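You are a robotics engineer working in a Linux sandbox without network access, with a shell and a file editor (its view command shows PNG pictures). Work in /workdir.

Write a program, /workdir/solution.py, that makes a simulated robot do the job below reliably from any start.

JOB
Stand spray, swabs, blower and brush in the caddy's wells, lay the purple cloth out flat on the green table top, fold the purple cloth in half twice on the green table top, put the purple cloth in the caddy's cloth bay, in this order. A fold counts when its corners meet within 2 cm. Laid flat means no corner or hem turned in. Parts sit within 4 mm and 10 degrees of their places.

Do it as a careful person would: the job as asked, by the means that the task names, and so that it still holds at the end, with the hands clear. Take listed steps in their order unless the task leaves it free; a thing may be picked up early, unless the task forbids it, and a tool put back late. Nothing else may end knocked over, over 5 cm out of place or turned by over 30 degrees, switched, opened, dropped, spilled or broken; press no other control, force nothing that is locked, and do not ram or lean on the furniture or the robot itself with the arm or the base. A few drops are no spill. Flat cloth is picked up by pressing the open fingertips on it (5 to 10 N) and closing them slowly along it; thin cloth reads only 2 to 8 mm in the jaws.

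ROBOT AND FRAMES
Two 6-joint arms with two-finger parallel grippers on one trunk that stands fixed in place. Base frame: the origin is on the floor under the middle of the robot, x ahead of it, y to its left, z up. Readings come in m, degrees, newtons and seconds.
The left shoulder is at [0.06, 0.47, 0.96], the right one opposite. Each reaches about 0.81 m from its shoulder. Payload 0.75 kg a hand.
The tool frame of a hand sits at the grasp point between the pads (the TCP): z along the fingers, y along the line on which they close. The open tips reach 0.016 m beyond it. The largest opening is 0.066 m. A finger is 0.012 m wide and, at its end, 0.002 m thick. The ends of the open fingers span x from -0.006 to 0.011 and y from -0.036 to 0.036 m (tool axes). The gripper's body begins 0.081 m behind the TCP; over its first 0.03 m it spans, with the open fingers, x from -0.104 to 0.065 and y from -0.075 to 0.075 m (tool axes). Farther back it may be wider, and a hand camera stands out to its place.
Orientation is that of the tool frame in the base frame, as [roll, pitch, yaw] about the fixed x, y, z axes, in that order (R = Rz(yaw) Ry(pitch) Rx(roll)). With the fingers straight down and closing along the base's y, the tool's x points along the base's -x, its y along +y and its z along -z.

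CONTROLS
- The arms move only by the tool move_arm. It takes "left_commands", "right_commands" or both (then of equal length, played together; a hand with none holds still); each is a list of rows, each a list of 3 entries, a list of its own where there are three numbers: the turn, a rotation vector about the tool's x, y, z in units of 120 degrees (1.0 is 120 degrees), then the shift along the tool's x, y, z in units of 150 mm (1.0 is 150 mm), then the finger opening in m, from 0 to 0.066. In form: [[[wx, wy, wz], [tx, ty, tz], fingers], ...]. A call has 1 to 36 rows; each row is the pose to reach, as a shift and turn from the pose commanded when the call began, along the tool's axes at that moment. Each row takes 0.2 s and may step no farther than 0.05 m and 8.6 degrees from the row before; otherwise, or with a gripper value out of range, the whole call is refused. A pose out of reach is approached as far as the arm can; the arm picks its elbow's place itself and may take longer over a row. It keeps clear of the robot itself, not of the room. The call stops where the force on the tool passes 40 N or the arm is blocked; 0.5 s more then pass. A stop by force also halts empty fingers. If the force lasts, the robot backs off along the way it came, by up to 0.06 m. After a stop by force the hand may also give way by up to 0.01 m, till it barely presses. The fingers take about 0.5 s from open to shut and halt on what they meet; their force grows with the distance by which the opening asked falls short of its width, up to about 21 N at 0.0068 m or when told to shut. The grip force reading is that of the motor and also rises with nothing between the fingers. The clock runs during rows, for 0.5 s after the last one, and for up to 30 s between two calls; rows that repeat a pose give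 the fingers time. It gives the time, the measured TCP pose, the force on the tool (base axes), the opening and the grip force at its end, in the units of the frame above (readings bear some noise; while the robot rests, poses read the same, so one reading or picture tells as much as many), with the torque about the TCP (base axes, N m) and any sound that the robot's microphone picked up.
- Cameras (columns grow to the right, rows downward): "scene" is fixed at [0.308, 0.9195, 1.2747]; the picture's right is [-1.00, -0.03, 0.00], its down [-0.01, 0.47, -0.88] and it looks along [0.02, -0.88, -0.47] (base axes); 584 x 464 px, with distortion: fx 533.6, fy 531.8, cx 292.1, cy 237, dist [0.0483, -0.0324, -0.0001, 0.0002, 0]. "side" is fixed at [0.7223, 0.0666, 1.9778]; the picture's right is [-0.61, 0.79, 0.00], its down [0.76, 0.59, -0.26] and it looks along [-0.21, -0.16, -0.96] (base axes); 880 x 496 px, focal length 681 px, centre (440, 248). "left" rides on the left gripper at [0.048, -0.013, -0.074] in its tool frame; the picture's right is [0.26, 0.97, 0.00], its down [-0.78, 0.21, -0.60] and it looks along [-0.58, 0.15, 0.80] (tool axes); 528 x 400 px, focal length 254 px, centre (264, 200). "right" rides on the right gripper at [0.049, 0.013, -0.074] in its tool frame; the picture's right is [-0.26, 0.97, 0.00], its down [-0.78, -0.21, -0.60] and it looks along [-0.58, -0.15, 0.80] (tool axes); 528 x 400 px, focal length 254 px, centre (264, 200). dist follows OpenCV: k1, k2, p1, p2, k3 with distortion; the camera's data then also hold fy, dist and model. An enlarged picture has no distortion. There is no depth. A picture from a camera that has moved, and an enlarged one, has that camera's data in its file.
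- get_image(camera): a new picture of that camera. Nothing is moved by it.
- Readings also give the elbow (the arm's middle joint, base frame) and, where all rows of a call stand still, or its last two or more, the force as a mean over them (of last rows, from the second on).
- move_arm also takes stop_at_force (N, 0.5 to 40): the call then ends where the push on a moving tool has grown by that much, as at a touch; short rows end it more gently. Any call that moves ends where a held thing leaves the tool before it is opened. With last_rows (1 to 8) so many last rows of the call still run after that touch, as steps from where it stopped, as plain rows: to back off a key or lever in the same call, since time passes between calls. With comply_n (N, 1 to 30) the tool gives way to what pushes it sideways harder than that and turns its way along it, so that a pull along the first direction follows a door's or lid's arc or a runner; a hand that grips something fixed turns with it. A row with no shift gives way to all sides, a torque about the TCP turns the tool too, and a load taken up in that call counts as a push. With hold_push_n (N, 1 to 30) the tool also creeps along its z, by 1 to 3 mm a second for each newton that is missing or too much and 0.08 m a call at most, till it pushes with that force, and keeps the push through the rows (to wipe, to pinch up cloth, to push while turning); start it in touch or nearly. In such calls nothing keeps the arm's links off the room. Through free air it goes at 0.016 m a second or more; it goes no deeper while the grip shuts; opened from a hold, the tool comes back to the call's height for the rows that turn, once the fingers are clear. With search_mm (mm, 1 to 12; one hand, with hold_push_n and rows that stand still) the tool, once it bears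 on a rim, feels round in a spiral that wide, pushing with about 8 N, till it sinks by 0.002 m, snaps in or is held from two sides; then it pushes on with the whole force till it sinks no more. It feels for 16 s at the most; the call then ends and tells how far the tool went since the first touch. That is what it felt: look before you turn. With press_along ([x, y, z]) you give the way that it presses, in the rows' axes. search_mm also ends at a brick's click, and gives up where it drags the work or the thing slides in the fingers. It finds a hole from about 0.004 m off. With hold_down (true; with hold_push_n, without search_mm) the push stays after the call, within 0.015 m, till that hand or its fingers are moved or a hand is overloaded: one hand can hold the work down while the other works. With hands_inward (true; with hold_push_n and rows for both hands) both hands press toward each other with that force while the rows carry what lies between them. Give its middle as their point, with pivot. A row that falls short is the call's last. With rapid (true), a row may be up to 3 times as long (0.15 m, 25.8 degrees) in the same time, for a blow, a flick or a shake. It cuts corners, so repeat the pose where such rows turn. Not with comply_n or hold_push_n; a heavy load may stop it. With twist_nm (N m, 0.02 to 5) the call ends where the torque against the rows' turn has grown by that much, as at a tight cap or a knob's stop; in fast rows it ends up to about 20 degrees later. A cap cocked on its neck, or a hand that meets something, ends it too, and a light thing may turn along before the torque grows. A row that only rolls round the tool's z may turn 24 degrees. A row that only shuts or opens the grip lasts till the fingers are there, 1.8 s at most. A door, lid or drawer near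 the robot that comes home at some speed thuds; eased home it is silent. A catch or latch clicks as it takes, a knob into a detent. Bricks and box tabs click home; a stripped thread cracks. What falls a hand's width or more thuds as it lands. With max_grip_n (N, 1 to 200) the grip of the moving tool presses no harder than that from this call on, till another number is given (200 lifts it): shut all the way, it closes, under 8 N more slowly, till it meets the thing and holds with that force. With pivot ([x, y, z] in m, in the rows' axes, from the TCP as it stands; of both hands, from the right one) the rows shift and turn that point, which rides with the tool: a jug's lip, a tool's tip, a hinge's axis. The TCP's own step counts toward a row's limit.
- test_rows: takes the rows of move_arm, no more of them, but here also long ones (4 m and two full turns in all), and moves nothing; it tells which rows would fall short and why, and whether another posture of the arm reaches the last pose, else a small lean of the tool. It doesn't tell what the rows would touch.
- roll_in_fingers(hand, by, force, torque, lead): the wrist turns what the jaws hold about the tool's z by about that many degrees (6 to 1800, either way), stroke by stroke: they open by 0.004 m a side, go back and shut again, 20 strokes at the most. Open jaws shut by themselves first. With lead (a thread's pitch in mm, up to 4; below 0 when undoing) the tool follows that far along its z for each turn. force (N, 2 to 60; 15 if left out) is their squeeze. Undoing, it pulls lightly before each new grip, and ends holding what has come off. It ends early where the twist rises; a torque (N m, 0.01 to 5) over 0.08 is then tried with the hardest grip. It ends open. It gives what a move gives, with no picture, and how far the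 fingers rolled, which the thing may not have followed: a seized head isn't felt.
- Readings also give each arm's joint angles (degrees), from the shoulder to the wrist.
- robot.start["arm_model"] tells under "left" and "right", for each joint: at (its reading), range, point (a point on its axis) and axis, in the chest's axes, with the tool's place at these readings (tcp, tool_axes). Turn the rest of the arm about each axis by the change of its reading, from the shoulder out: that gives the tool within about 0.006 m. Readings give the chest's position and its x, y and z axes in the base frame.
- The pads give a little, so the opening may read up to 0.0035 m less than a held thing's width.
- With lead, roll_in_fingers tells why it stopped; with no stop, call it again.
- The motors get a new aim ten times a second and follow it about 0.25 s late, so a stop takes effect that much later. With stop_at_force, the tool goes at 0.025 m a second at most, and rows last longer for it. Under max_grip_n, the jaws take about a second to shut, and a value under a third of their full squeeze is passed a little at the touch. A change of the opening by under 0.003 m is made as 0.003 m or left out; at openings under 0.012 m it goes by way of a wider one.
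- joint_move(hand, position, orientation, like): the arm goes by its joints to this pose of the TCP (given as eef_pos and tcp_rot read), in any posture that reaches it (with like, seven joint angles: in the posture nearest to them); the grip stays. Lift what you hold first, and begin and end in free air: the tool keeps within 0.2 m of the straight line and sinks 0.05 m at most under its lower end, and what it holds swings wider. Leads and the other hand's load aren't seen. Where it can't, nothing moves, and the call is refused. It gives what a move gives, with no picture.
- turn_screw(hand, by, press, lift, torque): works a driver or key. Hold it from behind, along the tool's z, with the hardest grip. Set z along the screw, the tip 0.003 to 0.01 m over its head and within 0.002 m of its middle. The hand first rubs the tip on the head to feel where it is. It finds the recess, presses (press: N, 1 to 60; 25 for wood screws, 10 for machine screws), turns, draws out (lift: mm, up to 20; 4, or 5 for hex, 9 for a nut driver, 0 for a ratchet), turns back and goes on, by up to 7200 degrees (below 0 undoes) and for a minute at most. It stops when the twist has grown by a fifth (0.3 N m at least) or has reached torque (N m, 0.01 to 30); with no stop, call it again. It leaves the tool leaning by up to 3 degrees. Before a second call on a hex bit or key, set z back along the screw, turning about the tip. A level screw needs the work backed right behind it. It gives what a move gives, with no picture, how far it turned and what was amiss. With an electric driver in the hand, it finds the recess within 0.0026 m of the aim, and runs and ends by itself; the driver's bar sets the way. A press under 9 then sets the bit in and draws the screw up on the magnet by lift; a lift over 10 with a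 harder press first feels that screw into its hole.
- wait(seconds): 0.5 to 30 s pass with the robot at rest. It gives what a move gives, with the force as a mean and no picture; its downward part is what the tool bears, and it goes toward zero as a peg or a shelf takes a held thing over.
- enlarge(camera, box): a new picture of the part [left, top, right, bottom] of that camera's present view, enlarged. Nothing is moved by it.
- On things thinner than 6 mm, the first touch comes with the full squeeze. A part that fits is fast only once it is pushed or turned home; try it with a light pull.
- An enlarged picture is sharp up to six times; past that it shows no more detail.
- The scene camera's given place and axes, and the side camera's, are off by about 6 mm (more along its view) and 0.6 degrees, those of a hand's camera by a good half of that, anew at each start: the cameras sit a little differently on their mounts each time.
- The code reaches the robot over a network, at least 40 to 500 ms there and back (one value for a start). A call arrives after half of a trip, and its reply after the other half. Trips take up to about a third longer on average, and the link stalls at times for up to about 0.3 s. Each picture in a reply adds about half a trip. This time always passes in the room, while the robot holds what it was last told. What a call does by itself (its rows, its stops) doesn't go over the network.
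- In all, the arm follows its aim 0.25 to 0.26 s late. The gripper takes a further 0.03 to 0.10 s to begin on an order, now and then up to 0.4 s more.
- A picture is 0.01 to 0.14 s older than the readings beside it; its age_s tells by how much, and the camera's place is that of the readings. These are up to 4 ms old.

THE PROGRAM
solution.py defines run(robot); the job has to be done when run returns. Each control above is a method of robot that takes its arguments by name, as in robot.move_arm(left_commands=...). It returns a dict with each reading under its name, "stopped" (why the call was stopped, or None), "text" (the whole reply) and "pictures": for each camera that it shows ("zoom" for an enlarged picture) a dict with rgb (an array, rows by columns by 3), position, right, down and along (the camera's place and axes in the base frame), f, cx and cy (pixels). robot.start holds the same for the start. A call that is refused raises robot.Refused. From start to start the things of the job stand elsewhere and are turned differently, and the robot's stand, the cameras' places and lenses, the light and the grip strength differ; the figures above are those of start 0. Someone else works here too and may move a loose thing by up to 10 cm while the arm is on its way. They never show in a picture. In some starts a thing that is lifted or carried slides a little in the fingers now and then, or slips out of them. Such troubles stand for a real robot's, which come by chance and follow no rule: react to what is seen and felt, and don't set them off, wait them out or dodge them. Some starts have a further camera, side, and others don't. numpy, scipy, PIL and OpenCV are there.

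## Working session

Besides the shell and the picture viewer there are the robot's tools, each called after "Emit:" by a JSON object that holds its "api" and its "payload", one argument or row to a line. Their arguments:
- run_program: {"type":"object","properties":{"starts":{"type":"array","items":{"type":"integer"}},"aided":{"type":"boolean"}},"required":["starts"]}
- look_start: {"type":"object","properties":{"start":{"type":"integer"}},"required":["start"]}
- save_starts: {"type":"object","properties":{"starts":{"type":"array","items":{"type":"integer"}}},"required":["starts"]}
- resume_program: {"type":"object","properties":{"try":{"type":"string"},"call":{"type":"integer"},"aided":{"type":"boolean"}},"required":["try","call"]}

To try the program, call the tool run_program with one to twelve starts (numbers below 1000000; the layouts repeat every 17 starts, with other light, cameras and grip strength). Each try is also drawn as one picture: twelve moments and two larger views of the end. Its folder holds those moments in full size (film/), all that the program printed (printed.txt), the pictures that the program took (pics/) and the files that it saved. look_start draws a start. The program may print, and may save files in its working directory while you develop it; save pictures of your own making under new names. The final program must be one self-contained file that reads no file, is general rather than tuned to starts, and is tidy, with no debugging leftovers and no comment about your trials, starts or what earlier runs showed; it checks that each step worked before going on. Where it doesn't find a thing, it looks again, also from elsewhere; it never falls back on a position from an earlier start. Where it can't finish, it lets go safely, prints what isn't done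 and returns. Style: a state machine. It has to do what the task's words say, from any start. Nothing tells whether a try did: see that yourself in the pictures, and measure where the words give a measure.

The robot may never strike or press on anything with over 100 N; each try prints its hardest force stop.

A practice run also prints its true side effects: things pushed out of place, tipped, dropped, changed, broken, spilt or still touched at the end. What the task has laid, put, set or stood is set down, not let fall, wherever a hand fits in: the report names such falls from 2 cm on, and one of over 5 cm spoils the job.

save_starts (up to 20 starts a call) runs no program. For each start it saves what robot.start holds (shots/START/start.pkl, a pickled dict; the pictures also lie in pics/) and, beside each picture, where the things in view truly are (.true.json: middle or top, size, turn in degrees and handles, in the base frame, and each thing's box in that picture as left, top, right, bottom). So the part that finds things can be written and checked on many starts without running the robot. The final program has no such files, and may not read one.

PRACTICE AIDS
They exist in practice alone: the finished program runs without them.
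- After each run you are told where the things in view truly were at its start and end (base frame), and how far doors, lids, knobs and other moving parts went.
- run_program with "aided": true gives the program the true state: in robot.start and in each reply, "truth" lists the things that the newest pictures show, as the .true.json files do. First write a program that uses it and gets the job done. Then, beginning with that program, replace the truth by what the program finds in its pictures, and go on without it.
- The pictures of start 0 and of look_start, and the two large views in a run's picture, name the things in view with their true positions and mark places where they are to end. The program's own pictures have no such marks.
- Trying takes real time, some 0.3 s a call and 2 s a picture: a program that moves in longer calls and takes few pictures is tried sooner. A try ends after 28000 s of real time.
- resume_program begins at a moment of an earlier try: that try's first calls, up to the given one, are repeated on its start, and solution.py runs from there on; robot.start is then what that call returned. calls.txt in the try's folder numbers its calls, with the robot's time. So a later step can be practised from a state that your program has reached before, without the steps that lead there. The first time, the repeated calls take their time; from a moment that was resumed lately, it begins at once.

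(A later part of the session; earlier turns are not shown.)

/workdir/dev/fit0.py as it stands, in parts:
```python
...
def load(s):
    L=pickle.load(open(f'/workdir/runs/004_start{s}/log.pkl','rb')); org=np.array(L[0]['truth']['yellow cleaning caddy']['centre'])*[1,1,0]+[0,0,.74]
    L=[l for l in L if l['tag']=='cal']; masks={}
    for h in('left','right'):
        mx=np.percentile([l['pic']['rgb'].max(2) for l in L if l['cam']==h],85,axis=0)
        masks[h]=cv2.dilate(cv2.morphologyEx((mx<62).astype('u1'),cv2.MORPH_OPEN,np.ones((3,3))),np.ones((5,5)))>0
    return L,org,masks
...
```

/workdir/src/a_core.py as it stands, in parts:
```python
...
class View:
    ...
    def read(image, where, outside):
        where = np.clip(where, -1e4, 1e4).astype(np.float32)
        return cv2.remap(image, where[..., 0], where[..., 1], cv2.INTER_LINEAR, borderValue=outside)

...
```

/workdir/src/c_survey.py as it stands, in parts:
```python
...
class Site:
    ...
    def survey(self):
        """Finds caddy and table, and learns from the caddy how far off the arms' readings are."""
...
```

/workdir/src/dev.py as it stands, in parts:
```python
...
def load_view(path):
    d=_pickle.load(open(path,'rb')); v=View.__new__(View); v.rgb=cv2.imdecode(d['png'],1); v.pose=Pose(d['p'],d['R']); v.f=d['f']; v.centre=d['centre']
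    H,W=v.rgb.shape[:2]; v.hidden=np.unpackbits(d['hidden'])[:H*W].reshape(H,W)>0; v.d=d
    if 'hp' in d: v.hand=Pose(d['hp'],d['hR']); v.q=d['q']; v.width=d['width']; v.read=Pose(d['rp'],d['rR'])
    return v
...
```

```bash
cd /workdir; cat src/e_clothsight.py src/dev.py exp/common.py exp/two.py build.py dev/show.sh dev/lib.py
```

```text
# ------------------------------------------------------------------ seeing the cloth

CLOTH_Z = TABLE_Z + 0.002


def purpleness(rgb):
    """Near 1 on the cloth, 0 off it, passing through one half at its edge."""
    f = cv2.GaussianBlur(rgb.astype(np.float32), (0, 0), 0.6)
    tint = (0.5 * (f[..., 0] + f[..., 2]) - f[..., 1]) / (f.sum(2) + 20)
    near = ndimage.binary_dilation(ndimage.binary_opening(is_purple(rgb)), iterations=2)
    return np.clip(0.5 + (tint - 0.012) / 0.08, 0, 1) * near


class Corner:
    """A point of the cloth's outline that sticks out."""

    def __init__(self, tip, inward, angle, quality):
        self.tip, self.inward, self.angle, self.quality = tip, inward, angle, quality

    def inside(self, depth):
        return self.tip + depth * self.inward


class Footprint:
    """Where the cloth lies: the part of a level plane that no view shows bare."""

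    def __init__(self, views, middle, half, cell=0.001, z=CLOTH_Z):
        self.cell, self.origin, self.z = cell, np.asarray(middle)[:2] - half, z
        steps = np.arange(int(2 * half / cell)) * cell
        grid = np.stack(np.broadcast_arrays(self.origin[0] + steps[None], self.origin[1] + steps[:, None], z), -1)
        self.layers = np.array([view.sample(purpleness(view.rgb), grid) for view in views])
        self.seen = np.array([view.sample(~view.hidden, grid) > 0.99 for view in views])
        self.pictures = [view.sample(view.rgb, grid) for view in views]
        self.known = self.seen.any(0)
        level = np.where(self.seen, self.layers, 1).min(0) * self.known
        labels, count = ndimage.label(level > 0.5)
        sizes = np.bincount(labels.ravel())[1:]
        self.mask = ndimage.binary_fill_holes(labels == 1 + sizes.argmax()) if count else labels > 0
        self.area = self.mask.sum() * cell ** 2
        self.found = self.area > 3e-4
        if self.found:
            contour = max(cv2.findContours(np.uint8(self.mask), cv2.RETR_EXTERNAL, cv2.CHAIN_APPROX_NONE)[0], key=len)
            self.outline = self.evenly(self.origin + contour[:, 0] * cell)
            self.middle = self.origin + np.array(ndimage.center_of_mass(self.mask))[::-1] * cell

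    @staticmethod
    def evenly(points):
        """The closed line again, counter-clockwise, with a point every millimetre."""
        points = ndimage.gaussian_filter1d(points, 1.0, axis=0, mode="wrap")
        if cv2.contourArea(np.float32(points), True) < 0:
            points = points[::-1]
        points = np.r_[points, points[:1]]
        length = np.r_[0, np.cumsum(np.linalg.norm(np.diff(points, axis=0), axis=1))]
        marks = np.arange(0, length[-1], 0.001)
        return np.c_[np.interp(marks, length, points[:, 0]), np.interp(marks, length, points[:, 1])]

    def read(self, image, points):
        cells = (np.asarray(points, float) - self.origin) / self.cell
        return ndimage.map_coordinates(np.asarray(image, np.float32), [cells[..., 1], cells[..., 0]], order=1)

    @property
    def whole(self):
        """Whether the outline runs everywhere against something that was seen."""
        return self.read(ndimage.binary_erosion(self.known, iterations=3), self.outline).mean() > 0.995

    def corners(self, leg=22):
        """The points that stick out, the likeliest true corner first."""
        line, count = self.outline, len(self.outline)
        before, after = line - np.roll(line, 12, 0), np.roll(line, -12, 0) - line
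        bend = np.arctan2(before[:, 0] * after[:, 1] - before[:, 1] * after[:, 0], (before * after).sum(1))
        peaks = np.nonzero((bend > 0.7) & (bend == ndimage.maximum_filter1d(bend, 21, mode="wrap")))[0]
        corners = []
        for i in peaks:
            sides, crooked = [], 0.0
            for sign in (-1, 1):
                points = line[(i + sign * np.arange(4, leg + 1)) % count]
                way = np.linalg.svd(points - points.mean(0))[2][0]
                way *= np.sign(way @ (points[-1] - points[0]))
                crooked = max(crooked, np.std((points - points.mean(0)) @ [way[1], -way[0]]))
                sides.append((points.mean(0), way))
            (p, a), (q, b) = sides
            angle = np.degrees(np.arccos(np.clip(a @ b, -1, 1)))
            if not 30 < angle < 140:
                continue
            tip, inward = p + a * np.linalg.solve(np.c_[a, -b], q - p)[0], unit(a + b)
            blunt = np.linalg.norm(line - tip, axis=1).min()
            corner = Corner(tip, inward, angle, 0.0)
            corner.blunt, corner.crooked = blunt, crooked
            corner.raised, corner.uneven = self.raised(tip, a, b), self.uneven(tip, a, b)
            corner.quality = float(np.exp(-0.5 * (((angle - 90) / 12) ** 2 + (max(blunt - 0.002, 0) / 0.002) ** 2
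                                                  + (crooked / 0.0012) ** 2 + (corner.raised / 0.004) ** 2
                                                  + (corner.uneven / 0.08) ** 2)))
            corners.append(corner)
        return sorted(corners, key=lambda c: -c.quality)

    def raised(self, tip, a, b):
        """How much the views disagree about a corner's two edges: they agree only at the table's level."""
        worst = 0.0
        for along, other in ((a, b), (b, a)):
            out = -unit(other - along * (other @ along))
            strip = tip + np.arange(0.002, 0.02, 0.002)[:, None, None] * along + np.arange(-0.003, 0.015, 0.001)[:, None] * out
            widths = [self.read(layer, strip).sum(1).mean() * 0.001
                      for layer, seen in zip(self.layers, self.seen) if self.read(seen, strip).min() > 0.5]
            if widths:
                worst = max(worst, np.ptp(widths))
        return worst

    def uneven(self, tip, a, b):
        """How much the shade varies within a corner; a single flat layer is evenly lit."""
        u, v = np.meshgrid(*[np.arange(0.004, 0.024, 0.001)] * 2)
        patch = tip + u[..., None] * a + v[..., None] * b
        shades = [self.read(cv2.GaussianBlur(picture[..., 1], (0, 0), 1.0), patch)
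                  for picture, seen in zip(self.pictures, self.seen) if self.read(seen, patch).min() > 0.5]
        return float(np.median([s.std() / (s.mean() + 5) for s in shades])) if shades else 0.1
import pickle as _pickle, base64 as _b64, zlib as _zlib
np.set_printoptions(precision=4, suppress=True, linewidth=220)
class _Dev:
    def __init__(s): s.truth={}; s.n=0; s.log=[]; s.t=0
    def attach(s, robot):
        s.robot=robot; s.fixed=None
        for t in robot.start.get('truth',[]): s.truth[t['name']]=t
    def show(s,*a): print(*a, flush=True)
    def snap(s, tag, cam='side', centre=None, half=0.33):
        p=s.fixed.get(cam)
        if p is None: return
        v=View(dict(p,rgb=np.zeros((1,1,3),'u1'))); H,W=p['shape']
        c=np.array(centre if centre is not None else s.centre)
        q=v.project(np.array([c+[a*half*.75,b*half*.75,z] for a in(-1,1) for b in(-1,1) for z in ((0,) if cam=='side' else (0,.3))]))
        lo=np.clip(q.min(0),0,[W,H]); hi=np.clip(q.max(0),0,[W,H])
        r=s.robot.enlarge(camera=cam,box=[int(lo[0]),int(lo[1]),int(hi[0]),int(hi[1])])
        for t in r.get('truth',[]): s.truth[t['name']]=t
        z=View(r['pictures']['zoom']); im=z.rgb
        if cam=='side':
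            g=np.linspace(half,-half,440); im=z.sample(im,np.stack(np.broadcast_arrays(c[0]+g[:,None],c[1]+g[None],.745),-1))
        else: im=cv2.resize(im,(556,440))
        s.save(tag,im)
        t=s.truth.get('purple cloth')
        if t and 'truth' in r: print('  snap',s.n-1,tag,np.array(t['own_corners']).tolist(),t['lies_open'],t['top_z'],{k:v for k,v in t.items() if k not in('name','centre','corners','top_z','own_corners','lies_open','box')})
    def save(s,tag,im):
        cv2.imwrite('d%03d_%s.png'%(s.n,tag),np.clip(im,0,255).astype('u1')[...,::-1] if im.ndim==3 else np.clip(im,0,255).astype('u1')); s.n+=1
    def view(s,tag,v,**extra):
        d=dict(png=cv2.imencode('.png',v.rgb)[1],p=v.pose.p,R=v.pose.R,f=v.f,centre=v.centre,hidden=np.packbits(v.hidden),truth=dict(s.truth),**extra)
        if hasattr(v,'hand'): d.update(hp=v.hand.p,hR=v.hand.R,q=v.q,width=v.width,arm=v.arm.name,rp=v.read.p,rR=v.read.R)
        s.t+=1; s.keep('v%03d_%s'%(s.t,tag),d)
    def keep(s,name,obj):
        open(name+'.pkl','wb').write(_pickle.dumps(obj))
DEV=_Dev()
def dev_state(site):
    st=site.rig.robot.start if not hasattr(site,'start0') else site.start0
    st0={k:v for k,v in st.items() if k not in('pictures','text')}; st0['pictures']={c:dict({k:v for k,v in p.items() if k!='rgb'},shape=p['rgb'].shape[:2] if 'shape' not in p else p['shape'],rgb=np.zeros((1,1,3),'u1')) for c,p in st['pictures'].items()}
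    return dict(start=st0,errors={h:a.errors for h,a in site.arms.items()},caddy=site.caddy.place,table=(site.table.low,site.table.high),fingers={h:np.packbits(m) for h,m in site.fingers.items()})
def dev_site(robot):
    """A surveyed Site: from the embedded state when resuming, else by surveying."""
    DEV.attach(robot)
    if STATE is None or robot.start.get('time_s',1)==0:
        DEV.fixed={c:dict({k:v for k,v in p.items() if k!='rgb'},shape=p['rgb'].shape[:2]) for c,p in robot.start['pictures'].items()}
        site=Site(Rig(robot)); site.survey(); DEV.keep('state',dev_state(site))
    else:
        S=_pickle.loads(_zlib.decompress(_b64.b64decode(STATE))); now=robot.start
        for h in HANDS: S['start']['pictures'][h]['rgb']=np.zeros((400,528,3),'u1')
        class _R: start=S['start']
        rig=Rig(_R); rig.robot=robot
        if 'left_eef_pos' not in now: now=robot.wait(seconds=.5)
        rig.note(now); site=Site(rig); site.start0=S['start']; DEV.fixed=S['start']['pictures']
        for h,a in rig.arms.items():
            a.errors=S['errors'][h]; a.aim=a.read; a.opening=OPEN if a.width>.06 else (0.0 if now[h+'_finger_force']>3 or a.width<.008 else a.width)
            site.fingers[h]=np.unpackbits(S['fingers'][h])[:400*528].reshape(400,528)>0
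        site.caddy=Caddy(*S['caddy']); site.table=Table.__new__(Table); site.table.low,site.table.high=S['table']; DEV.keep('state',S)
    DEV.centre=np.array([(site.table.low[0]+site.table.high[0])/2-.03,site.caddy.pose.p[1]-.44,.74])
    return site
def load_view(path):
    d=_pickle.load(open(path,'rb')); v=View.__new__(View); v.rgb=cv2.imdecode(d['png'],1); v.pose=Pose(d['p'],d['R']); v.f=d['f']; v.centre=d['centre']
    H,W=v.rgb.shape[:2]; v.hidden=np.unpackbits(d['hidden'])[:H*W].reshape(H,W)>0; v.d=d
    if 'hp' in d: v.hand=Pose(d['hp'],d['hR']); v.q=d['q']; v.width=d['width']; v.read=Pose(d['rp'],d['rR'])
    return v
def dev_foot(tag,fp,site=None,marks=(),size=440):
    im=np.clip(np.where(fp.seen[0][...,None],fp.pictures[0],fp.pictures[-1])*1.25,0,255).astype('u1').copy()
    px=lambda p:tuple(np.round((np.asarray(p)[:2]-fp.origin)/fp.cell).astype(int))
    if fp.found:
        for p in fp.outline[::3]: cv2.circle(im,px(p),0,(255,255,255),-1)
    if site is not None and 'purple cloth' in DEV.truth:
        for p in DEV.mine(site,DEV.truth['purple cloth']['own_corners']): cv2.circle(im,px(p),5,(255,255,0),1)
    for a,b in marks: cv2.arrowedLine(im,px(a),px(b),(0,255,255),2,tipLength=.1)
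    im=np.ascontiguousarray(im.transpose(1,0,2)[::-1,::-1]); n=im.shape[0]
    for c in (fp.corners() if fp.found else []):
        q=n-1-np.array(px(c.tip))[::-1]; cv2.putText(im,'%d'%(c.quality*100),tuple(int(t) for t in q-[6,4]),0,.5,(255,40,40),2 if c.quality>.2 else 1)
    DEV.save(tag,cv2.resize(im,(size,size),interpolation=cv2.INTER_AREA))
def _mine(site,p):
    if 'yellow cleaning caddy' in DEV.truth: c=DEV.truth['yellow cleaning caddy']['centre']
    else: c=np.round((site.caddy.place[:2]-[0,.04])/.05)*.05+[0,.04]
    return site.caddy.pose.point(np.array(p)-[c[0],c[1],.74])
DEV.mine=_mine; DEV.foot=dev_foot
def tcorners(site): return DEV.mine(site,DEV.truth['purple cloth']['own_corners'])
def best_axes(site,hand,tips,inward=None,leans=(0,10,20,30,40,46),both=True):
    arm=site.arms[hand]; b=arm.bearing(tips[0])
    for lean in leans:
        yaws=[b] if inward is None else sorted([inward,inward+180][:1+both],key=lambda y:abs(wrap(y-b)))
        for yaw in yaws:
            for sg in (1,-1):
                R=hand_axes(yaw,lean*sg)
                if all(site.allows(hand,tip_pose(at(t,TABLE_Z-.005),R),tip_pose(at(t,TABLE_Z+.05),R)) for t in tips) and (R@(HAND_BODY-TIP).T)[2].min()>.012: return R
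    raise Trouble('no axes')
def pinch(site,hand,xy,R,w=0.025,push=6,rows=2,tag=None,lift=.035):
    rig=site.rig; arm=site.arms[hand]
    above=tip_pose(at(xy,TABLE_Z+.05),R); site.travel(hand,above,opening=w,height=TABLE_Z+.12)
    low=tip_pose(at(xy,TABLE_Z+.008),R); rig.go(hand,low,step=.02); rig.settle(hand,low)
    r=rig.send({hand:[(arm.aim,w)]*5},hold_push_n=push,press_along=(-UP@arm.aim.R).tolist()); t0=arm.pose.tip
    if tag: DEV.save(tag+'_pre',rig.look(hand).rgb)
    r=rig.set_fingers({hand:0},rows=rows,hold_push_n=push,press_along=(-UP@arm.aim.R).tolist()); t1=arm.pose.tip
    rig.go(hand,rig.aimed(hand).shifted(UP*lift),step=.02); arm.aim=arm.read
    print('pinch',hand,'off',((t0-low.tip)*1000).round(),((t1-low.tip)*1000).round(),((arm.pose.tip-low.tip)*1000).round(),arm.width,arm.squeeze,rig.reply['stopped'])
    if tag: DEV.save(tag+'_post',rig.look(hand).rgb)
    return arm.squeeze>10
def overhead(site,hand,target,offset,height):
    arm=site.arms[hand]; line=arm.mount.R@unit([0,.2,1])
    for h in np.arange(height,.25,-.04):
        eye=at(target[:2]+offset*h,TABLE_Z+h); look=unit(at(target,TABLE_Z)-eye)
        for sp in (150,120,90,-90,-120,-150,0):
            R=hand_axes(arm.bearing(eye)+sp); d=R@line
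            R=turn(unit(np.cross(d,look))*np.arccos(d@look))@R; pose=Pose(eye-R@arm.mount.p,R)
            if site.allows(hand,pose): return pose
def scan(site,mid,tag='scan',half=.27):
    views=[]
    ring=np.array([at(mid[:2]+half*direction(a),TABLE_Z) for a in range(0,360,45)])
    for a in (180,300,60):
        pose=overhead(site,'right',mid,.27*direction(a)+[-.08,0],.5)
        site.travel('right',pose,opening=OPEN); views.append(site.look('right',ring)); 
    DEV.truth.update({t['name']:t for t in site.rig.robot.wait(seconds=.5).get('truth',[])})
    for v in views: DEV.view(tag,v)
    fp=Footprint(views,mid,half); DEV.foot(tag,fp,site)
    T=tcorners(site)
    print(tag,'area %.2f'%(fp.area/.09),fp.whole,'open',DEV.truth['purple cloth']['lies_open'],T.round(3).tolist())
    for c in fp.corners():
        d=np.linalg.norm(T[:,:2]-c.tip,axis=1); c.true=d.argmin() if d.min()<.012 else None
        if c.quality>.1 or c.true is not None: print('    ',c.true,c.tip.round(3),'q%.2f a%.0f b%.1f c%.1f r%.1f u%.3f d%.1f'%(c.quality,c.angle,c.blunt*1e3,c.crooked*1e3,c.raised*1e3,c.uneven,d.min()*1e3))
    return fp
def find(site,fp,i):
    T=tcorners(site)[i,:2]; c=min(fp.corners(),key=lambda c:norm(c.tip-T))
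    if norm(c.tip-T)>.015: print('corner',i,'hidden'); return Corner(T,unit(fp.middle-T),90,0)
    return c
def pull(site,c,to,inward=None,high=.04,tag=None):
    g=c.inside(.027); R=best_axes(site,'right',[g],heading(c.inward))
    if not pinch(site,'right',g,R,tag=tag): site.rig.set_fingers({'right':OPEN}); return False
    inward=c.inward if inward is None else inward
    flip=wrap(lean_and_yaw(R)[1]-heading(c.inward)); e=np.array(to)+.027*inward
    R2=best_axes(site,'right',[e],heading(inward)+flip,both=False)
    site.rig.go('right',tip_pose(at((g*2+e)/3,TABLE_Z+high),R),tip_pose(at(e,TABLE_Z+.03),R2),tip_pose(at(e,TABLE_Z+.008),R2),step=.03)
    site.rig.set_fingers({'right':.03}); site.rig.go('right',tip_pose(at(e,TABLE_Z+.08),R2))
    return True
W=.04; DEPTH=.036
def upright(site,hand,tip,yaw,least=0):
    arm=site.arms[hand]
    for lean in range(least,95,5):
        pose=tip_pose(tip,hand_axes(yaw,lean,arm.bearing(tip)))
        if site.allows(hand,pose): return pose
    print('no lean',hand,tip,yaw); return arm.drawn_in(tip_pose(tip,hand_axes(yaw,80,arm.bearing(tip))))
def plan(site,hand,c,w=W,want=0,flip=True,m=.005):
    b=heading(c.inward); u,v=direction(b-45),direction(b+45); opts=[]
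    for d in range(-180,180,15):
        dev=abs(wrap(d-want,180 if flip else 360)); x,y=direction(b+d),direction(b+d+90)
        g=c.tip+sum(a*(m+(w/2+.002)*abs(y@a)+.006*abs(x@a)) for a in (u,v))
        for lean in (0,10,-10,20,-20,30,-30,38,-38): opts.append(((dev/30)**2+(lean/25)**2+.3*(abs(wrap(b+d-site.arms[hand].bearing(g)))/120)**2,g,hand_axes(b+d,lean)))
    for cost,g,R in sorted(opts,key=lambda o:o[0]):
        if site.allows(hand,tip_pose(at(g,TABLE_Z-.012),R),tip_pose(at(g,TABLE_Z+.05),R)): return g,R
    raise Trouble('no plan')
def grab(site,hand,c,tag=None,w=W,**k):
    rig=site.rig; arm=site.arms[hand]; g,R=k['pose'] if 'pose' in k else plan(site,hand,c,w,**k)
    for k in range(3):
        site.travel(hand,tip_pose(at(g,TABLE_Z+.05),R),opening=w,height=TABLE_Z+.13); arm.aim=arm.read
        low=tip_pose(at(g,TABLE_Z+.008),R); rig.go(hand,low,step=.02); rig.settle(hand,low,tries=1)
        o=dict(hold_push_n=8,press_along=(-UP@arm.aim.R).tolist())
        rig.send({hand:[(arm.aim,w)]*6},**o); a=np.degrees(np.arcsin(arm.pose.R[2,1]))
        if tag: DEV.save(tag+'_pre',rig.look(hand).rgb)
        rig.set_fingers({hand:0},rows=3,**o)
        rig.go(hand,rig.aimed(hand).shifted(UP*.04),step=.02); arm.aim=arm.read
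        print('grab',hand,g.round(3),'yaw %.0f lean %.0f tilt %.1f'%(lean_and_yaw(R)[1],np.degrees(norm(lean_and_yaw(R)[0])),a),arm.width,arm.squeeze,'z %.3f'%(arm.pose.tip[2]-TABLE_Z))
        if arm.width>.0012: return wrap(lean_and_yaw(R)[1]-heading(c.inward)) if c else 0
        rig.set_fingers({hand:w})
    raise Trouble('no grab')
def release(site,hands,w=W,press=True):
    rig=site.rig
    for h in hands:
        arm=site.arms[h]
        if press:
            o=dict(hold_push_n=3,press_along=(-UP@arm.aim.R).tolist())
            rig.send({h:[(arm.aim,0)]*4},**o); rig.set_fingers({h:w},rows=3)
        else: rig.set_fingers({h:w*.6})
    rig.follow({h:[site.arms[h].drawn_in(rig.aimed(h).shifted(UP*.09))] for h in hands},step=.025)
    for h in hands: site.arms[h].aim=site.arms[h].read
def both(site,marks,yaws,step=.03):
    """marks: (left tip, right tip) list"""
    paths={h:[upright(site,h,np.array(m[i],float),yaws[i]) for m in marks] for i,h in enumerate(HANDS)}
    print('leans',[[int(np.degrees(norm(lean_and_yaw(p.R)[0]))+.5) for p in paths[h]] for h in HANDS],site.rig.follow(paths,step=step),[a.width for a in site.arms.values()])
def line(x,y,span,h): return (np.array([x,y,TABLE_Z+h]),np.array([x,y-span,TABLE_Z+h]))
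def both_snap(tag): DEV.snap(tag); DEV.snap(tag,'scene')
def pair(site,A,B,wl,wr,w=W,tag=''):
    rig=site.rig
    site.travel('right',tip_pose([.45,-.38,1.0],hand_axes(0)))
    grab(site,'left',A,tag='l'+tag,want=wl,flip=False,w=w); grab(site,'right',B,tag='r'+tag,want=wr,w=w)
    L,R=[site.arms[h].pose.tip for h in HANDS]; yaws=[lean_and_yaw(site.arms[h].pose.R)[1] for h in HANDS]
    rot=wrap(-90-heading(R-L)); print('pair',L,R,norm(L-R),yaws,rot)
    return L,R,[y+rot for y in yaws]
def untuck(site,tip,inward,depth=.085,high=.06,back=.07,along=True):
    rig=site.rig; g=np.array(tip)+depth*inward; b=heading(inward)+(90 if along else 0)
    R=best_axes(site,'right',[g,g+back*inward],b)
    grab(site,'right',None,pose=(g,R))
    rig.go('right',tip_pose(at(g+.2*back*inward,TABLE_Z+high),R),step=.025); both_snap('up')
    rig.go('right',tip_pose(at(g+back*inward,TABLE_Z+.012),R),step=.025)
    release(site,['right'],press=False)
def slide(site,hand,a,b,push=3,w=0,yaw=None):
    rig=site.rig; arm=site.arms[hand]; a,b=np.array(a),np.array(b); R=best_axes(site,hand,[a,b],yaw)
    site.travel(hand,tip_pose(at(a,TABLE_Z+.04),R),opening=w,height=TABLE_Z+.07); arm.aim=arm.read
    low=tip_pose(at(a,TABLE_Z+.008),R); rig.go(hand,low,step=.02); rig.settle(hand,low,tries=1); p0=arm.pose.tip
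    o=dict(hold_push_n=push,press_along=(-UP@arm.aim.R).tolist())
    rig.send({hand:[(arm.aim,w)]*4},**o); p1=arm.pose.tip; n=int(norm(b-a)/.01)+1
    rig.send({hand:[(arm.aim.shifted(at((b-a)*(i+1)/n,0)),w) for i in range(n)]},**o); p2=arm.pose.tip; f=arm.force
    rig.go(hand,rig.aimed(hand).shifted(UP*.06),step=.025); arm.aim=arm.read
    print('slide',a.round(3),((b-a)*1e3).round(),'did',((p1-p0)*1e3).round(),((p2-p1)*1e3).round(),f)
"""build.py [--final] [--state run_dir] [exp.py]: joins src/ into solution.py"""
import sys,glob,re,base64,zlib,pickle
a=sys.argv[1:]; final='--final' in a; state=None
if '--state' in a: state=base64.b64encode(zlib.compress(open(a[a.index('--state')+1]+'/state.pkl','rb').read())).decode()
exp=[x for x in a if x.endswith('.py')]
parts=[open(f).read().rstrip()+'\n' for f in sorted(glob.glob('/workdir/src/[a-z]_*.py'))]
s='\n\n'.join(parts)
if final: s=''.join(l for l in s.splitlines(True) if not l.rstrip().endswith('# DEV'))
else:
    s+='\n\nSTATE=%r\n'%state+open('/workdir/src/dev.py').read()
    for e in exp: s+='\n\n'+open(e).read()
open('/workdir/solution.py','w').write(s); compile(s,'solution.py','exec'); print('built',len(s.splitlines()),'lines')
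#!/bin/bash
# show.sh run_dir cols scale [glob]
python3 /workdir/dev/mont.py /workdir/dev/m.png $2 $3 $(ls /workdir/runs/$1/${4:-d*}.png)
import sys,glob
exec(open('/workdir/solution.py').read())
```

```bash
cd /workdir; cat exp/e11.py exp/e12.py exp/e13.py; cat runs/022_start3/printed.txt | tail -30; ls runs/022_start3; cat shots/3/pics/*scene.true.json | head -80; nproc; free -g
```

```text
def zoom(site,tag,c,half=(.13,.24)):
    p=DEV.fixed['scene']; v=View(dict(p,rgb=np.zeros((1,1,3),'u1'))); H,W=p['shape']
    q=v.project(np.array([np.array(c)+[a*half[0],0,b*half[1]] for a in(-1,1) for b in(-1,1)])); lo=np.clip(q.min(0),0,[W,H]); hi=np.clip(q.max(0),0,[W,H])
    r=DEV.robot.enlarge(camera='scene',box=[int(lo[0]),int(lo[1]),int(hi[0]),int(hi[1])]); im=r['pictures']['zoom']['rgb']; DEV.save(tag,im)
    t=[t for t in r.get('truth',[]) if t['name']=='purple cloth']
    if t: print(tag,((np.array(t[0]['own_corners'])-site.arms['right'].pose.tip)*1000).round().astype(int).tolist())
def run(robot):
    site=dev_site(robot); rig=site.rig
    c=Corner(np.array([.565,-.335]),direction(45),90,1); fp=scan(site,np.array([.58,-.22])); c=find(site,fp,2)
    grab(site,'right',c,w=.035); y=lean_and_yaw(site.arms['right'].pose.R)[1]
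    P=lambda yaw,h=.43,lean=0,to=0:tip_pose([.5,-.25,TABLE_Z+h],hand_axes(yaw,lean,to))
    rig.go('right',P(y,.2),P(y),step=.03)
    for yaw in (90,0,-90): rig.go('right',P(yaw),rest=6); zoom(site,'y%d'%yaw,[.5,-.25,TABLE_Z+.22])
    rig.go('right',P(0,lean=60,to=0),rest=6); zoom(site,'fwd',[.5,-.25,TABLE_Z+.22])
    rig.go('right',P(-90,lean=0),P(-150,lean=60,to=30),rest=6); zoom(site,'back',[.5,-.25,TABLE_Z+.22])
def run(robot):
    site=dev_site(robot); rig=site.rig; near=site.table.low[0]+.01; yl=-.04
    fp=scan(site,np.array([.47,-.2])); A=find(site,fp,1); B=find(site,fp,2)
    print(heading(A.inward),heading(B.inward))
    grab(site,'right',None,tag='r',pose=(B.inside(.014),hand_axes(heading(B.inward))),w=.03)
    rig.go('right',tip_pose([.38,-.36,TABLE_Z+.03],hand_axes(80)),step=.02)
    DEV.snap('moved'); T=tcorners(site); A.tip=A.tip+T[1,:2]-[.332,-.153]
    grab(site,'left',A,tag='l',want=-45,flip=False,w=.035)
    yaws=[-90,90]; span=.265; x=near+.33
    both(site,[line(.38,-.12,span-.02,.1),line(.47,-.07,span,.25),line(x-.04,yl,span,.33),line(x,yl,span,.33)],yaws); both_snap('hang')
    both(site,[line(x,yl,span,.29),line(x-.1,yl,span,.19),line(x-.2,yl,span,.09),line(x-.27,yl,span,.03),line(x-.3,yl,span,.008)],yaws); both_snap('laid')
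    release(site,HANDS,press=False,w=.05); site.park('left')
    fp=scan(site,np.array([.47,-.2]))
def run(robot):
    site=dev_site(robot); rig=site.rig; DEV.snap('s'); T=tcorners(site)[:,:2]
    a=T[3]+[-.03,.02]; R=hand_axes(20)
    site.travel('right',tip_pose(at(a,TABLE_Z+.04),R),opening=0); rig.go('right',tip_pose(at(a,TABLE_Z+.006),R)); rig.settle('right',tip_pose(at(a,TABLE_Z+.006),R))
    rig.go('right',tip_pose(at(a+[.11,-.07],TABLE_Z+.006),R),step=.015); rig.go('right',tip_pose(at(a+[.11,-.07],TABLE_Z+.06),R)); DEV.snap('wiped'); T=tcorners(site)[:,:2]
    a=T[0]+[-.015,-.015]; slide(site,'right',a,a+[.05,-.01]); DEV.snap('s0'); T=tcorners(site)[:,:2]
    a=T[3]+[-.015,.015]; slide(site,'right',a,a+[.03,-.01]); DEV.snap('s3'); T=tcorners(site)[:,:2]
    a=T[2]+[.012,.012]; slide(site,'right',a,a+[-.01,-.01]); DEV.snap('s2'); T=tcorners(site)[:,:2]
    a=T[1]+[.012,-.012]; slide(site,'right',a,a+[-.02,.015]); DEV.snap('s1')
    fp=scan(site,np.array([.47,-.17]))
  snap 0 s [[0.573, 0.013, 0.741], [0.323, -0.024, 0.741], [0.326, -0.327, 0.743], [0.558, -0.274, 0.762]] 0.84 0.764 {}
  snap 1 wiped [[0.573, 0.012, 0.741], [0.323, -0.024, 0.741], [0.326, -0.327, 0.743], [0.574, -0.286, 0.77]] 0.84 0.77 {}
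slide [ 0.556 -0.001] [ 50. -10.] did [ 3.  3. -3.] [47. -6.  0.] [-8.7 -4.9  6.5]
  snap 2 s0 [[0.624, 0.001, 0.741], [0.369, 0.006, 0.741], [0.295, -0.293, 0.75], [0.585, -0.296, 0.766]] 0.9 0.766 {}
slide [ 0.567 -0.279] [ 30. -10.] did [ 2.  1. -4.] [29. -4.  0.] [-10.9  -3.7   6.4]
  snap 3 s3 [[0.628, 0.006, 0.741], [0.373, -0.007, 0.741], [0.315, -0.31, 0.746], [0.601, -0.291, 0.769]] 0.92 0.769 {}
slide [ 0.324 -0.295] [-10. -10.] did [-0. -0. -5.] [-5. -5. -2.] [5.6 4.9 6.4]
  snap 4 s2 [[0.625, 0.001, 0.741], [0.373, -0.011, 0.741], [0.308, -0.316, 0.743], [0.598, -0.292, 0.769]] 0.92 0.769 {}
slide [ 0.383 -0.02 ] [-20.  15.] did [-0. -0. -6.] [-18.  14.  -0.] [-4.8 -9.2  4. ]
  snap 5 s1 [[0.607, 0.02, 0.741], [0.356, -0.002, 0.741], [0.302, -0.307, 0.743], [0.589, -0.275, 0.769]] 0.92 0.769 {}
scan area 1.02 False open 0.92 [[0.605, 0.022, 0.741], [0.354, 0.001, 0.741], [0.299, -0.304, 0.743], [0.586, -0.273, 0.769]]
     2 [ 0.304 -0.302] q0.72 a82 b1.8 c0.2 r0.7 u0.024 d4.9
     0 [0.608 0.021] q0.16 a106 b0.4 c1.0 r0.0 u0.092 d3.7
calls.txt
d000_s.png
d001_wiped.png
d002_s0.png
d003_s3.png
d004_s2.png
d005_s1.png
d006_scan.png
film
film.png
pics
printed.txt
solution.py
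state.pkl
v001_scan.pkl
v002_scan.pkl
v003_scan.pkl
{"time_s": 0.0, "things": [{"name": "blue spray bottle", "centre": [0.345, 0.308, 0.79], "size": [0.034, 0.034, 0.1], "yaw": 56.0, "tilt": 0, "foot_top_z": [0.74, 0.84], "box": [258, 321, 281, 380]}, {"name": "white swab pot", "centre": [0.314, 0.147, 0.777], "size": [0.046, 0.046, 0.074], "yaw": -174.0, "tilt": 0, "foot_top_z": [0.74, 0.814], "box": [274, 266, 300, 312]}, {"name": "red dust blower", "centre": [0.334, 0.236, 0.794], "size": [0.049, 0.047, 0.108], "yaw": -68.0, "tilt": 0, "foot_top_z": [0.74, 0.848], "box": [262, 288, 291, 343]}, {"name": "dusting brush", "centre": [0.306, 0.041, 0.793], "size": [0.029, 0.028, 0.106], "yaw": -149.0, "tilt": 0, "foot_top_z": [0.74, 0.846], "box": [282, 223, 298, 267]}, {"name": "purple cloth", "centre": [0.588, -0.215, 0.753], "corners": [[0.526, -0.133, 0.743], [0.562, -0.341, 0.741], [0.676, -0.274, 0.741], [0.579, -0.1, 0.75]], "top_z": 0.79, "own_corners": [[0.579, -0.1, 0.75], [0.541, -0.179, 0.741], [0.562, -0.341, 0.741], [0.681, -0.206, 0.741]], "lies_open": 0.24, "box": [122, 184, 192, 233]}, {"name": "green table top", "top": [0.536, -0.108, 0.74], "size": [1.056, 0.503], "yaw": 90.0}, {"name": "caddy's cloth bay", "top": [0.5, 0.126, 0.744], "size": [0.202, 0.202], "yaw": -90.0}, {"name": "yellow cleaning caddy", "centre": [0.5, 0.19, 0.753], "size": [0.34, 0.21, 0.026], "yaw": -90.0, "tilt": 0, "foot_top_z": [0.74, 0.766], "box": [90, 256, 245, 402]}]}2
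               total        used        free      shared  buff/cache   available
Mem:               3           0           3           0           0           3
Swap:              0           0           0
```

View /workdir/start0/pics/000_side.png

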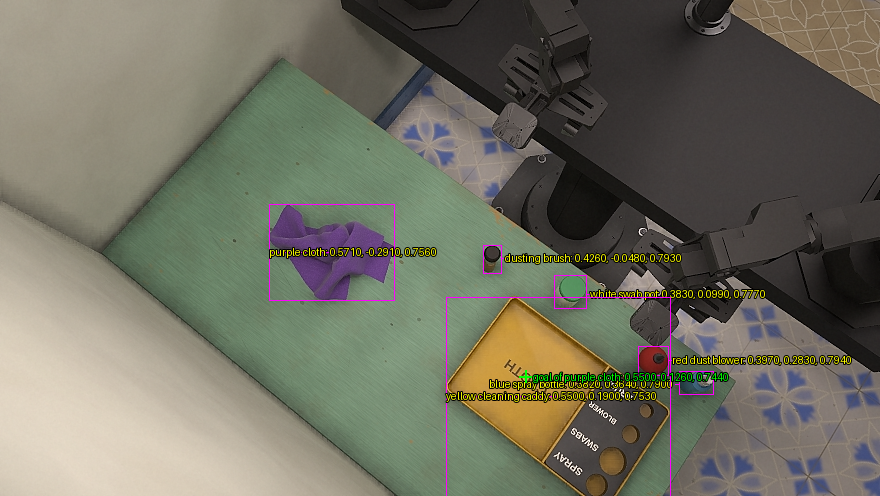

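View /workdir/dev/m.png

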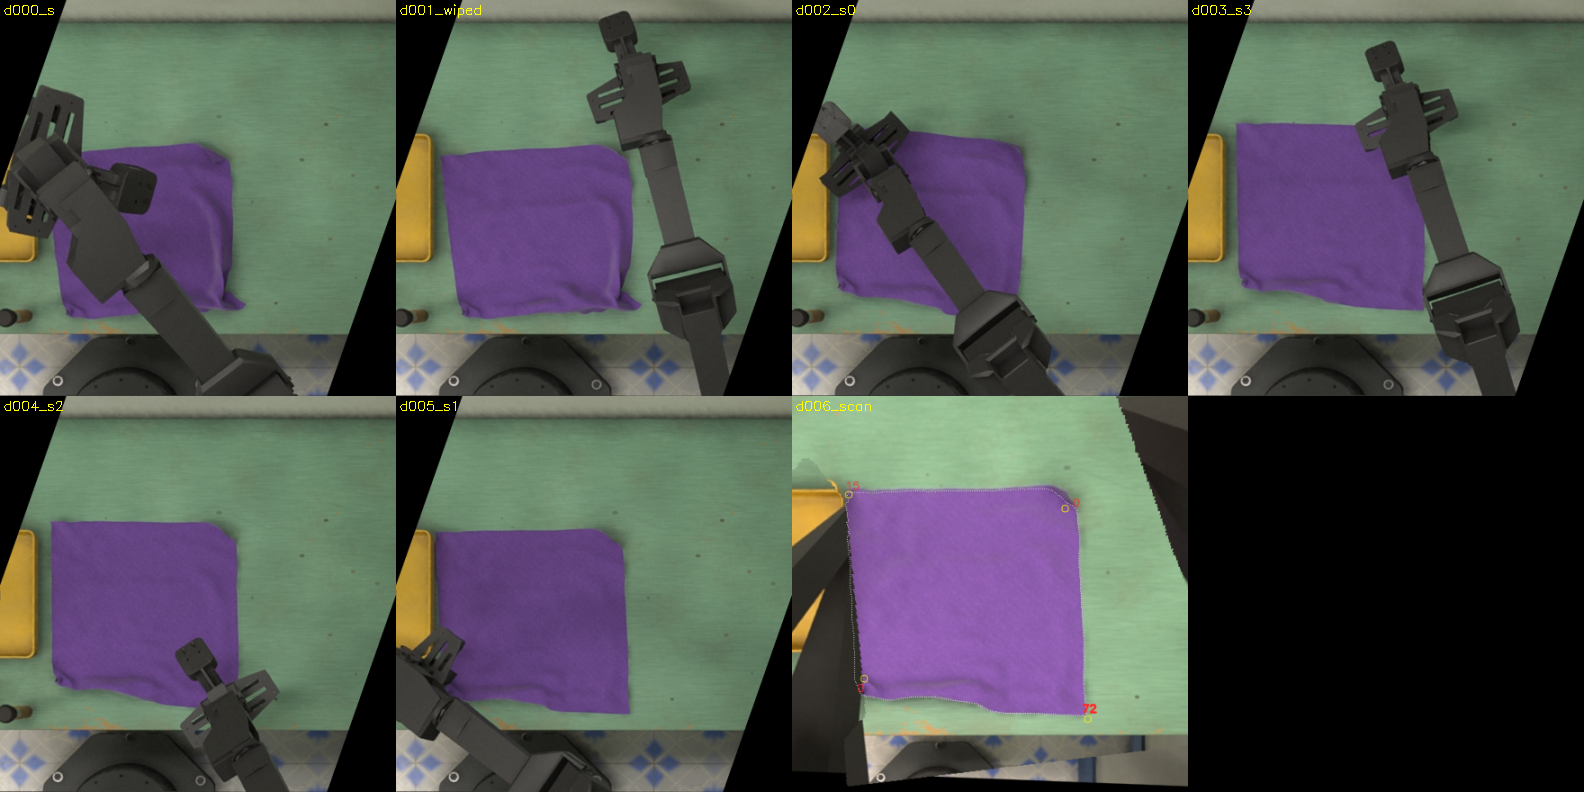

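```bash
cd /workdir; python3 - <<'E'
import json,glob,numpy as np
for s in range(17):
    T={}
    for f in glob.glob(f'shots/{s}/pics/*.true.json'):
        for t in json.load(open(f))['things']: T[t['name']]=t
    c=T['yellow cleaning caddy']['centre']
    o=f"{s:2d} cad {c[0]:.2f} {c[1]:.2f} "
    for n in ['blue spray bottle','white swab pot','red dust blower','dusting brush']:
        p=T[n]['centre']; o+=f"| {p[0]:.3f} {p[1]:6.3f} d{np.hypot(p[0]-.06,p[1]-.47):.2f} "
    o+=' cloth %.2f %.2f'%tuple(T['purple cloth']['centre'][:2])
    print(o)
E
ls runs/007_start3 | head -40; cat dev/mont.py; python3 - <<'E'
import sys; sys.path.insert(0,'/workdir')
exec(open('/workdir/dev/lib.py').read())
ims=[load_view(f).rgb for f in sorted(glob.glob('/workdir/runs/007_start3/v*survey.pkl'))]
print(len(ims))
ims=ims[:12]
cv2.imwrite('/workdir/dev/m.png',np.vstack([np.hstack(ims[i:i+4]) for i in range(0,12,4)])[...,::-1])
E
```

```text
 0 cad 0.55 0.19 | 0.382  0.364 d0.34 | 0.383  0.099 d0.49 | 0.397  0.283 d0.39 | 0.426 -0.048 d0.63  cloth 0.57 -0.29
 1 cad 0.50 0.14 | 0.306  0.267 d0.32 | 0.325  0.344 d0.29 | 0.342  0.102 d0.46 | 0.364 -0.125 d0.67  cloth 0.58 -0.29
 2 cad 0.55 0.19 | 0.393 -0.064 d0.63 | 0.376  0.125 d0.47 | 0.392  0.261 d0.39 | 0.463 -0.053 d0.66  cloth 0.51 -0.26
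 3 cad 0.50 0.19 | 0.345  0.308 d0.33 | 0.314  0.147 d0.41 | 0.334  0.236 d0.36 | 0.306  0.041 d0.49  cloth 0.59 -0.21
 4 cad 0.50 0.19 | 0.470  0.416 d0.41 | 0.353  0.114 d0.46 | 0.340 -0.086 d0.62 | 0.345  0.265 d0.35  cloth 0.51 -0.21
 5 cad 0.50 0.19 | 0.350  0.376 d0.30 | 0.451 -0.050 d0.65 | 0.332  0.161 d0.41 | 0.315  0.068 d0.48  cloth 0.55 -0.20
 6 cad 0.45 0.14 | 0.308  0.324 d0.29 | 0.310 -0.099 d0.62 | 0.258  0.215 d0.32 | 0.270  0.000 d0.51  cloth 0.44 -0.37
 7 cad 0.45 0.19 | 0.285  0.325 d0.27 | 0.269  0.172 d0.36 | 0.289  0.252 d0.32 | 0.397 -0.101 d0.66  cloth 0.43 -0.29
 8 cad 0.55 0.14 | 0.382  0.226 d0.40 | 0.383  0.048 d0.53 | 0.388  0.308 d0.37 | 0.436 -0.126 d0.70  cloth 0.65 -0.29
 9 cad 0.50 0.14 | 0.336  0.271 d0.34 | 0.318  0.126 d0.43 | 0.337  0.056 d0.50 | 0.321 -0.129 d0.65  cloth 0.53 -0.37
10 cad 0.50 0.19 | 0.339  0.039 d0.51 | 0.328  0.124 d0.44 | 0.325  0.372 d0.28 | 0.350  0.262 d0.36  cloth 0.55 -0.23
11 cad 0.50 0.19 | 0.338  0.325 d0.31 | 0.332  0.181 d0.40 | 0.379 -0.070 d0.63 | 0.318  0.401 d0.27  cloth 0.56 -0.21
12 cad 0.45 0.19 | 0.259  0.268 d0.28 | 0.282  0.407 d0.23 | 0.296  0.200 d0.36 | 0.423 -0.036 d0.62  cloth 0.48 -0.18
13 cad 0.55 0.19 | 0.382  0.377 d0.34 | 0.385  0.173 d0.44 | 0.370  0.273 d0.37 | 0.379  0.096 d0.49  cloth 0.57 -0.19
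14 cad 0.40 0.19 | 0.241  0.327 d0.23 | 0.230  0.119 d0.39 | 0.229  0.233 d0.29 | 0.227 -0.075 d0.57  cloth 0.40 -0.22
15 cad 0.50 0.19 | 0.327  0.312 d0.31 | 0.330  0.141 d0.43 | 0.351  0.222 d0.38 | 0.443 -0.108 d0.69  cloth 0.57 -0.25
16 cad 0.50 0.19 | 0.370  0.409 d0.32 | 0.318  0.164 d0.40 | 0.331  0.299 d0.32 | 0.377 -0.070 d0.63  cloth 0.47 -0.18
calls.txt
d000_start.png
d001_p_pre.png
d002_p_post.png
d003_pinched.png
d004_lift25.png
d005_lift25.png
d006_lift45.png
d007_drag.png
d008_rel.png
d009_rel.png
film
film.png
pics
printed.txt
solution.py
state.pkl
v001_survey.pkl
v002_survey.pkl
v003_survey.pkl
v004_survey.pkl
v005_survey.pkl
v006_survey.pkl
v007_survey.pkl
v008_survey.pkl
v009_survey.pkl
v010_survey.pkl
v011_survey.pkl
v012_survey.pkl
v013_survey.pkl
v014_survey.pkl
v015_survey.pkl
v016_survey.pkl
v017_survey.pkl
v018_survey.pkl
import sys,cv2,numpy as np,os
# usage: mont.py out cols scale files...
out,cols,sc=sys.argv[1],int(sys.argv[2]),float(sys.argv[3])
ims=[]
for f in sys.argv[4:]:
    im=cv2.imread(f); im=cv2.resize(im,None,fx=sc,fy=sc,interpolation=cv2.INTER_AREA if sc<1 else cv2.INTER_CUBIC)
    cv2.putText(im,os.path.basename(f)[:-4],(3,14),0,0.45,(0,255,255),1); ims.append(im)
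H=max(i.shape[0] for i in ims);W=max(i.shape[1] for i in ims)
ims=[cv2.copyMakeBorder(i,0,H-i.shape[0],0,W-i.shape[1],0) for i in ims]
while len(ims)%cols: ims.append(np.zeros_like(ims[0]))
cv2.imwrite(out,np.vstack([np.hstack(ims[i:i+cols]) for i in range(0,len(ims),cols)]))
18
```

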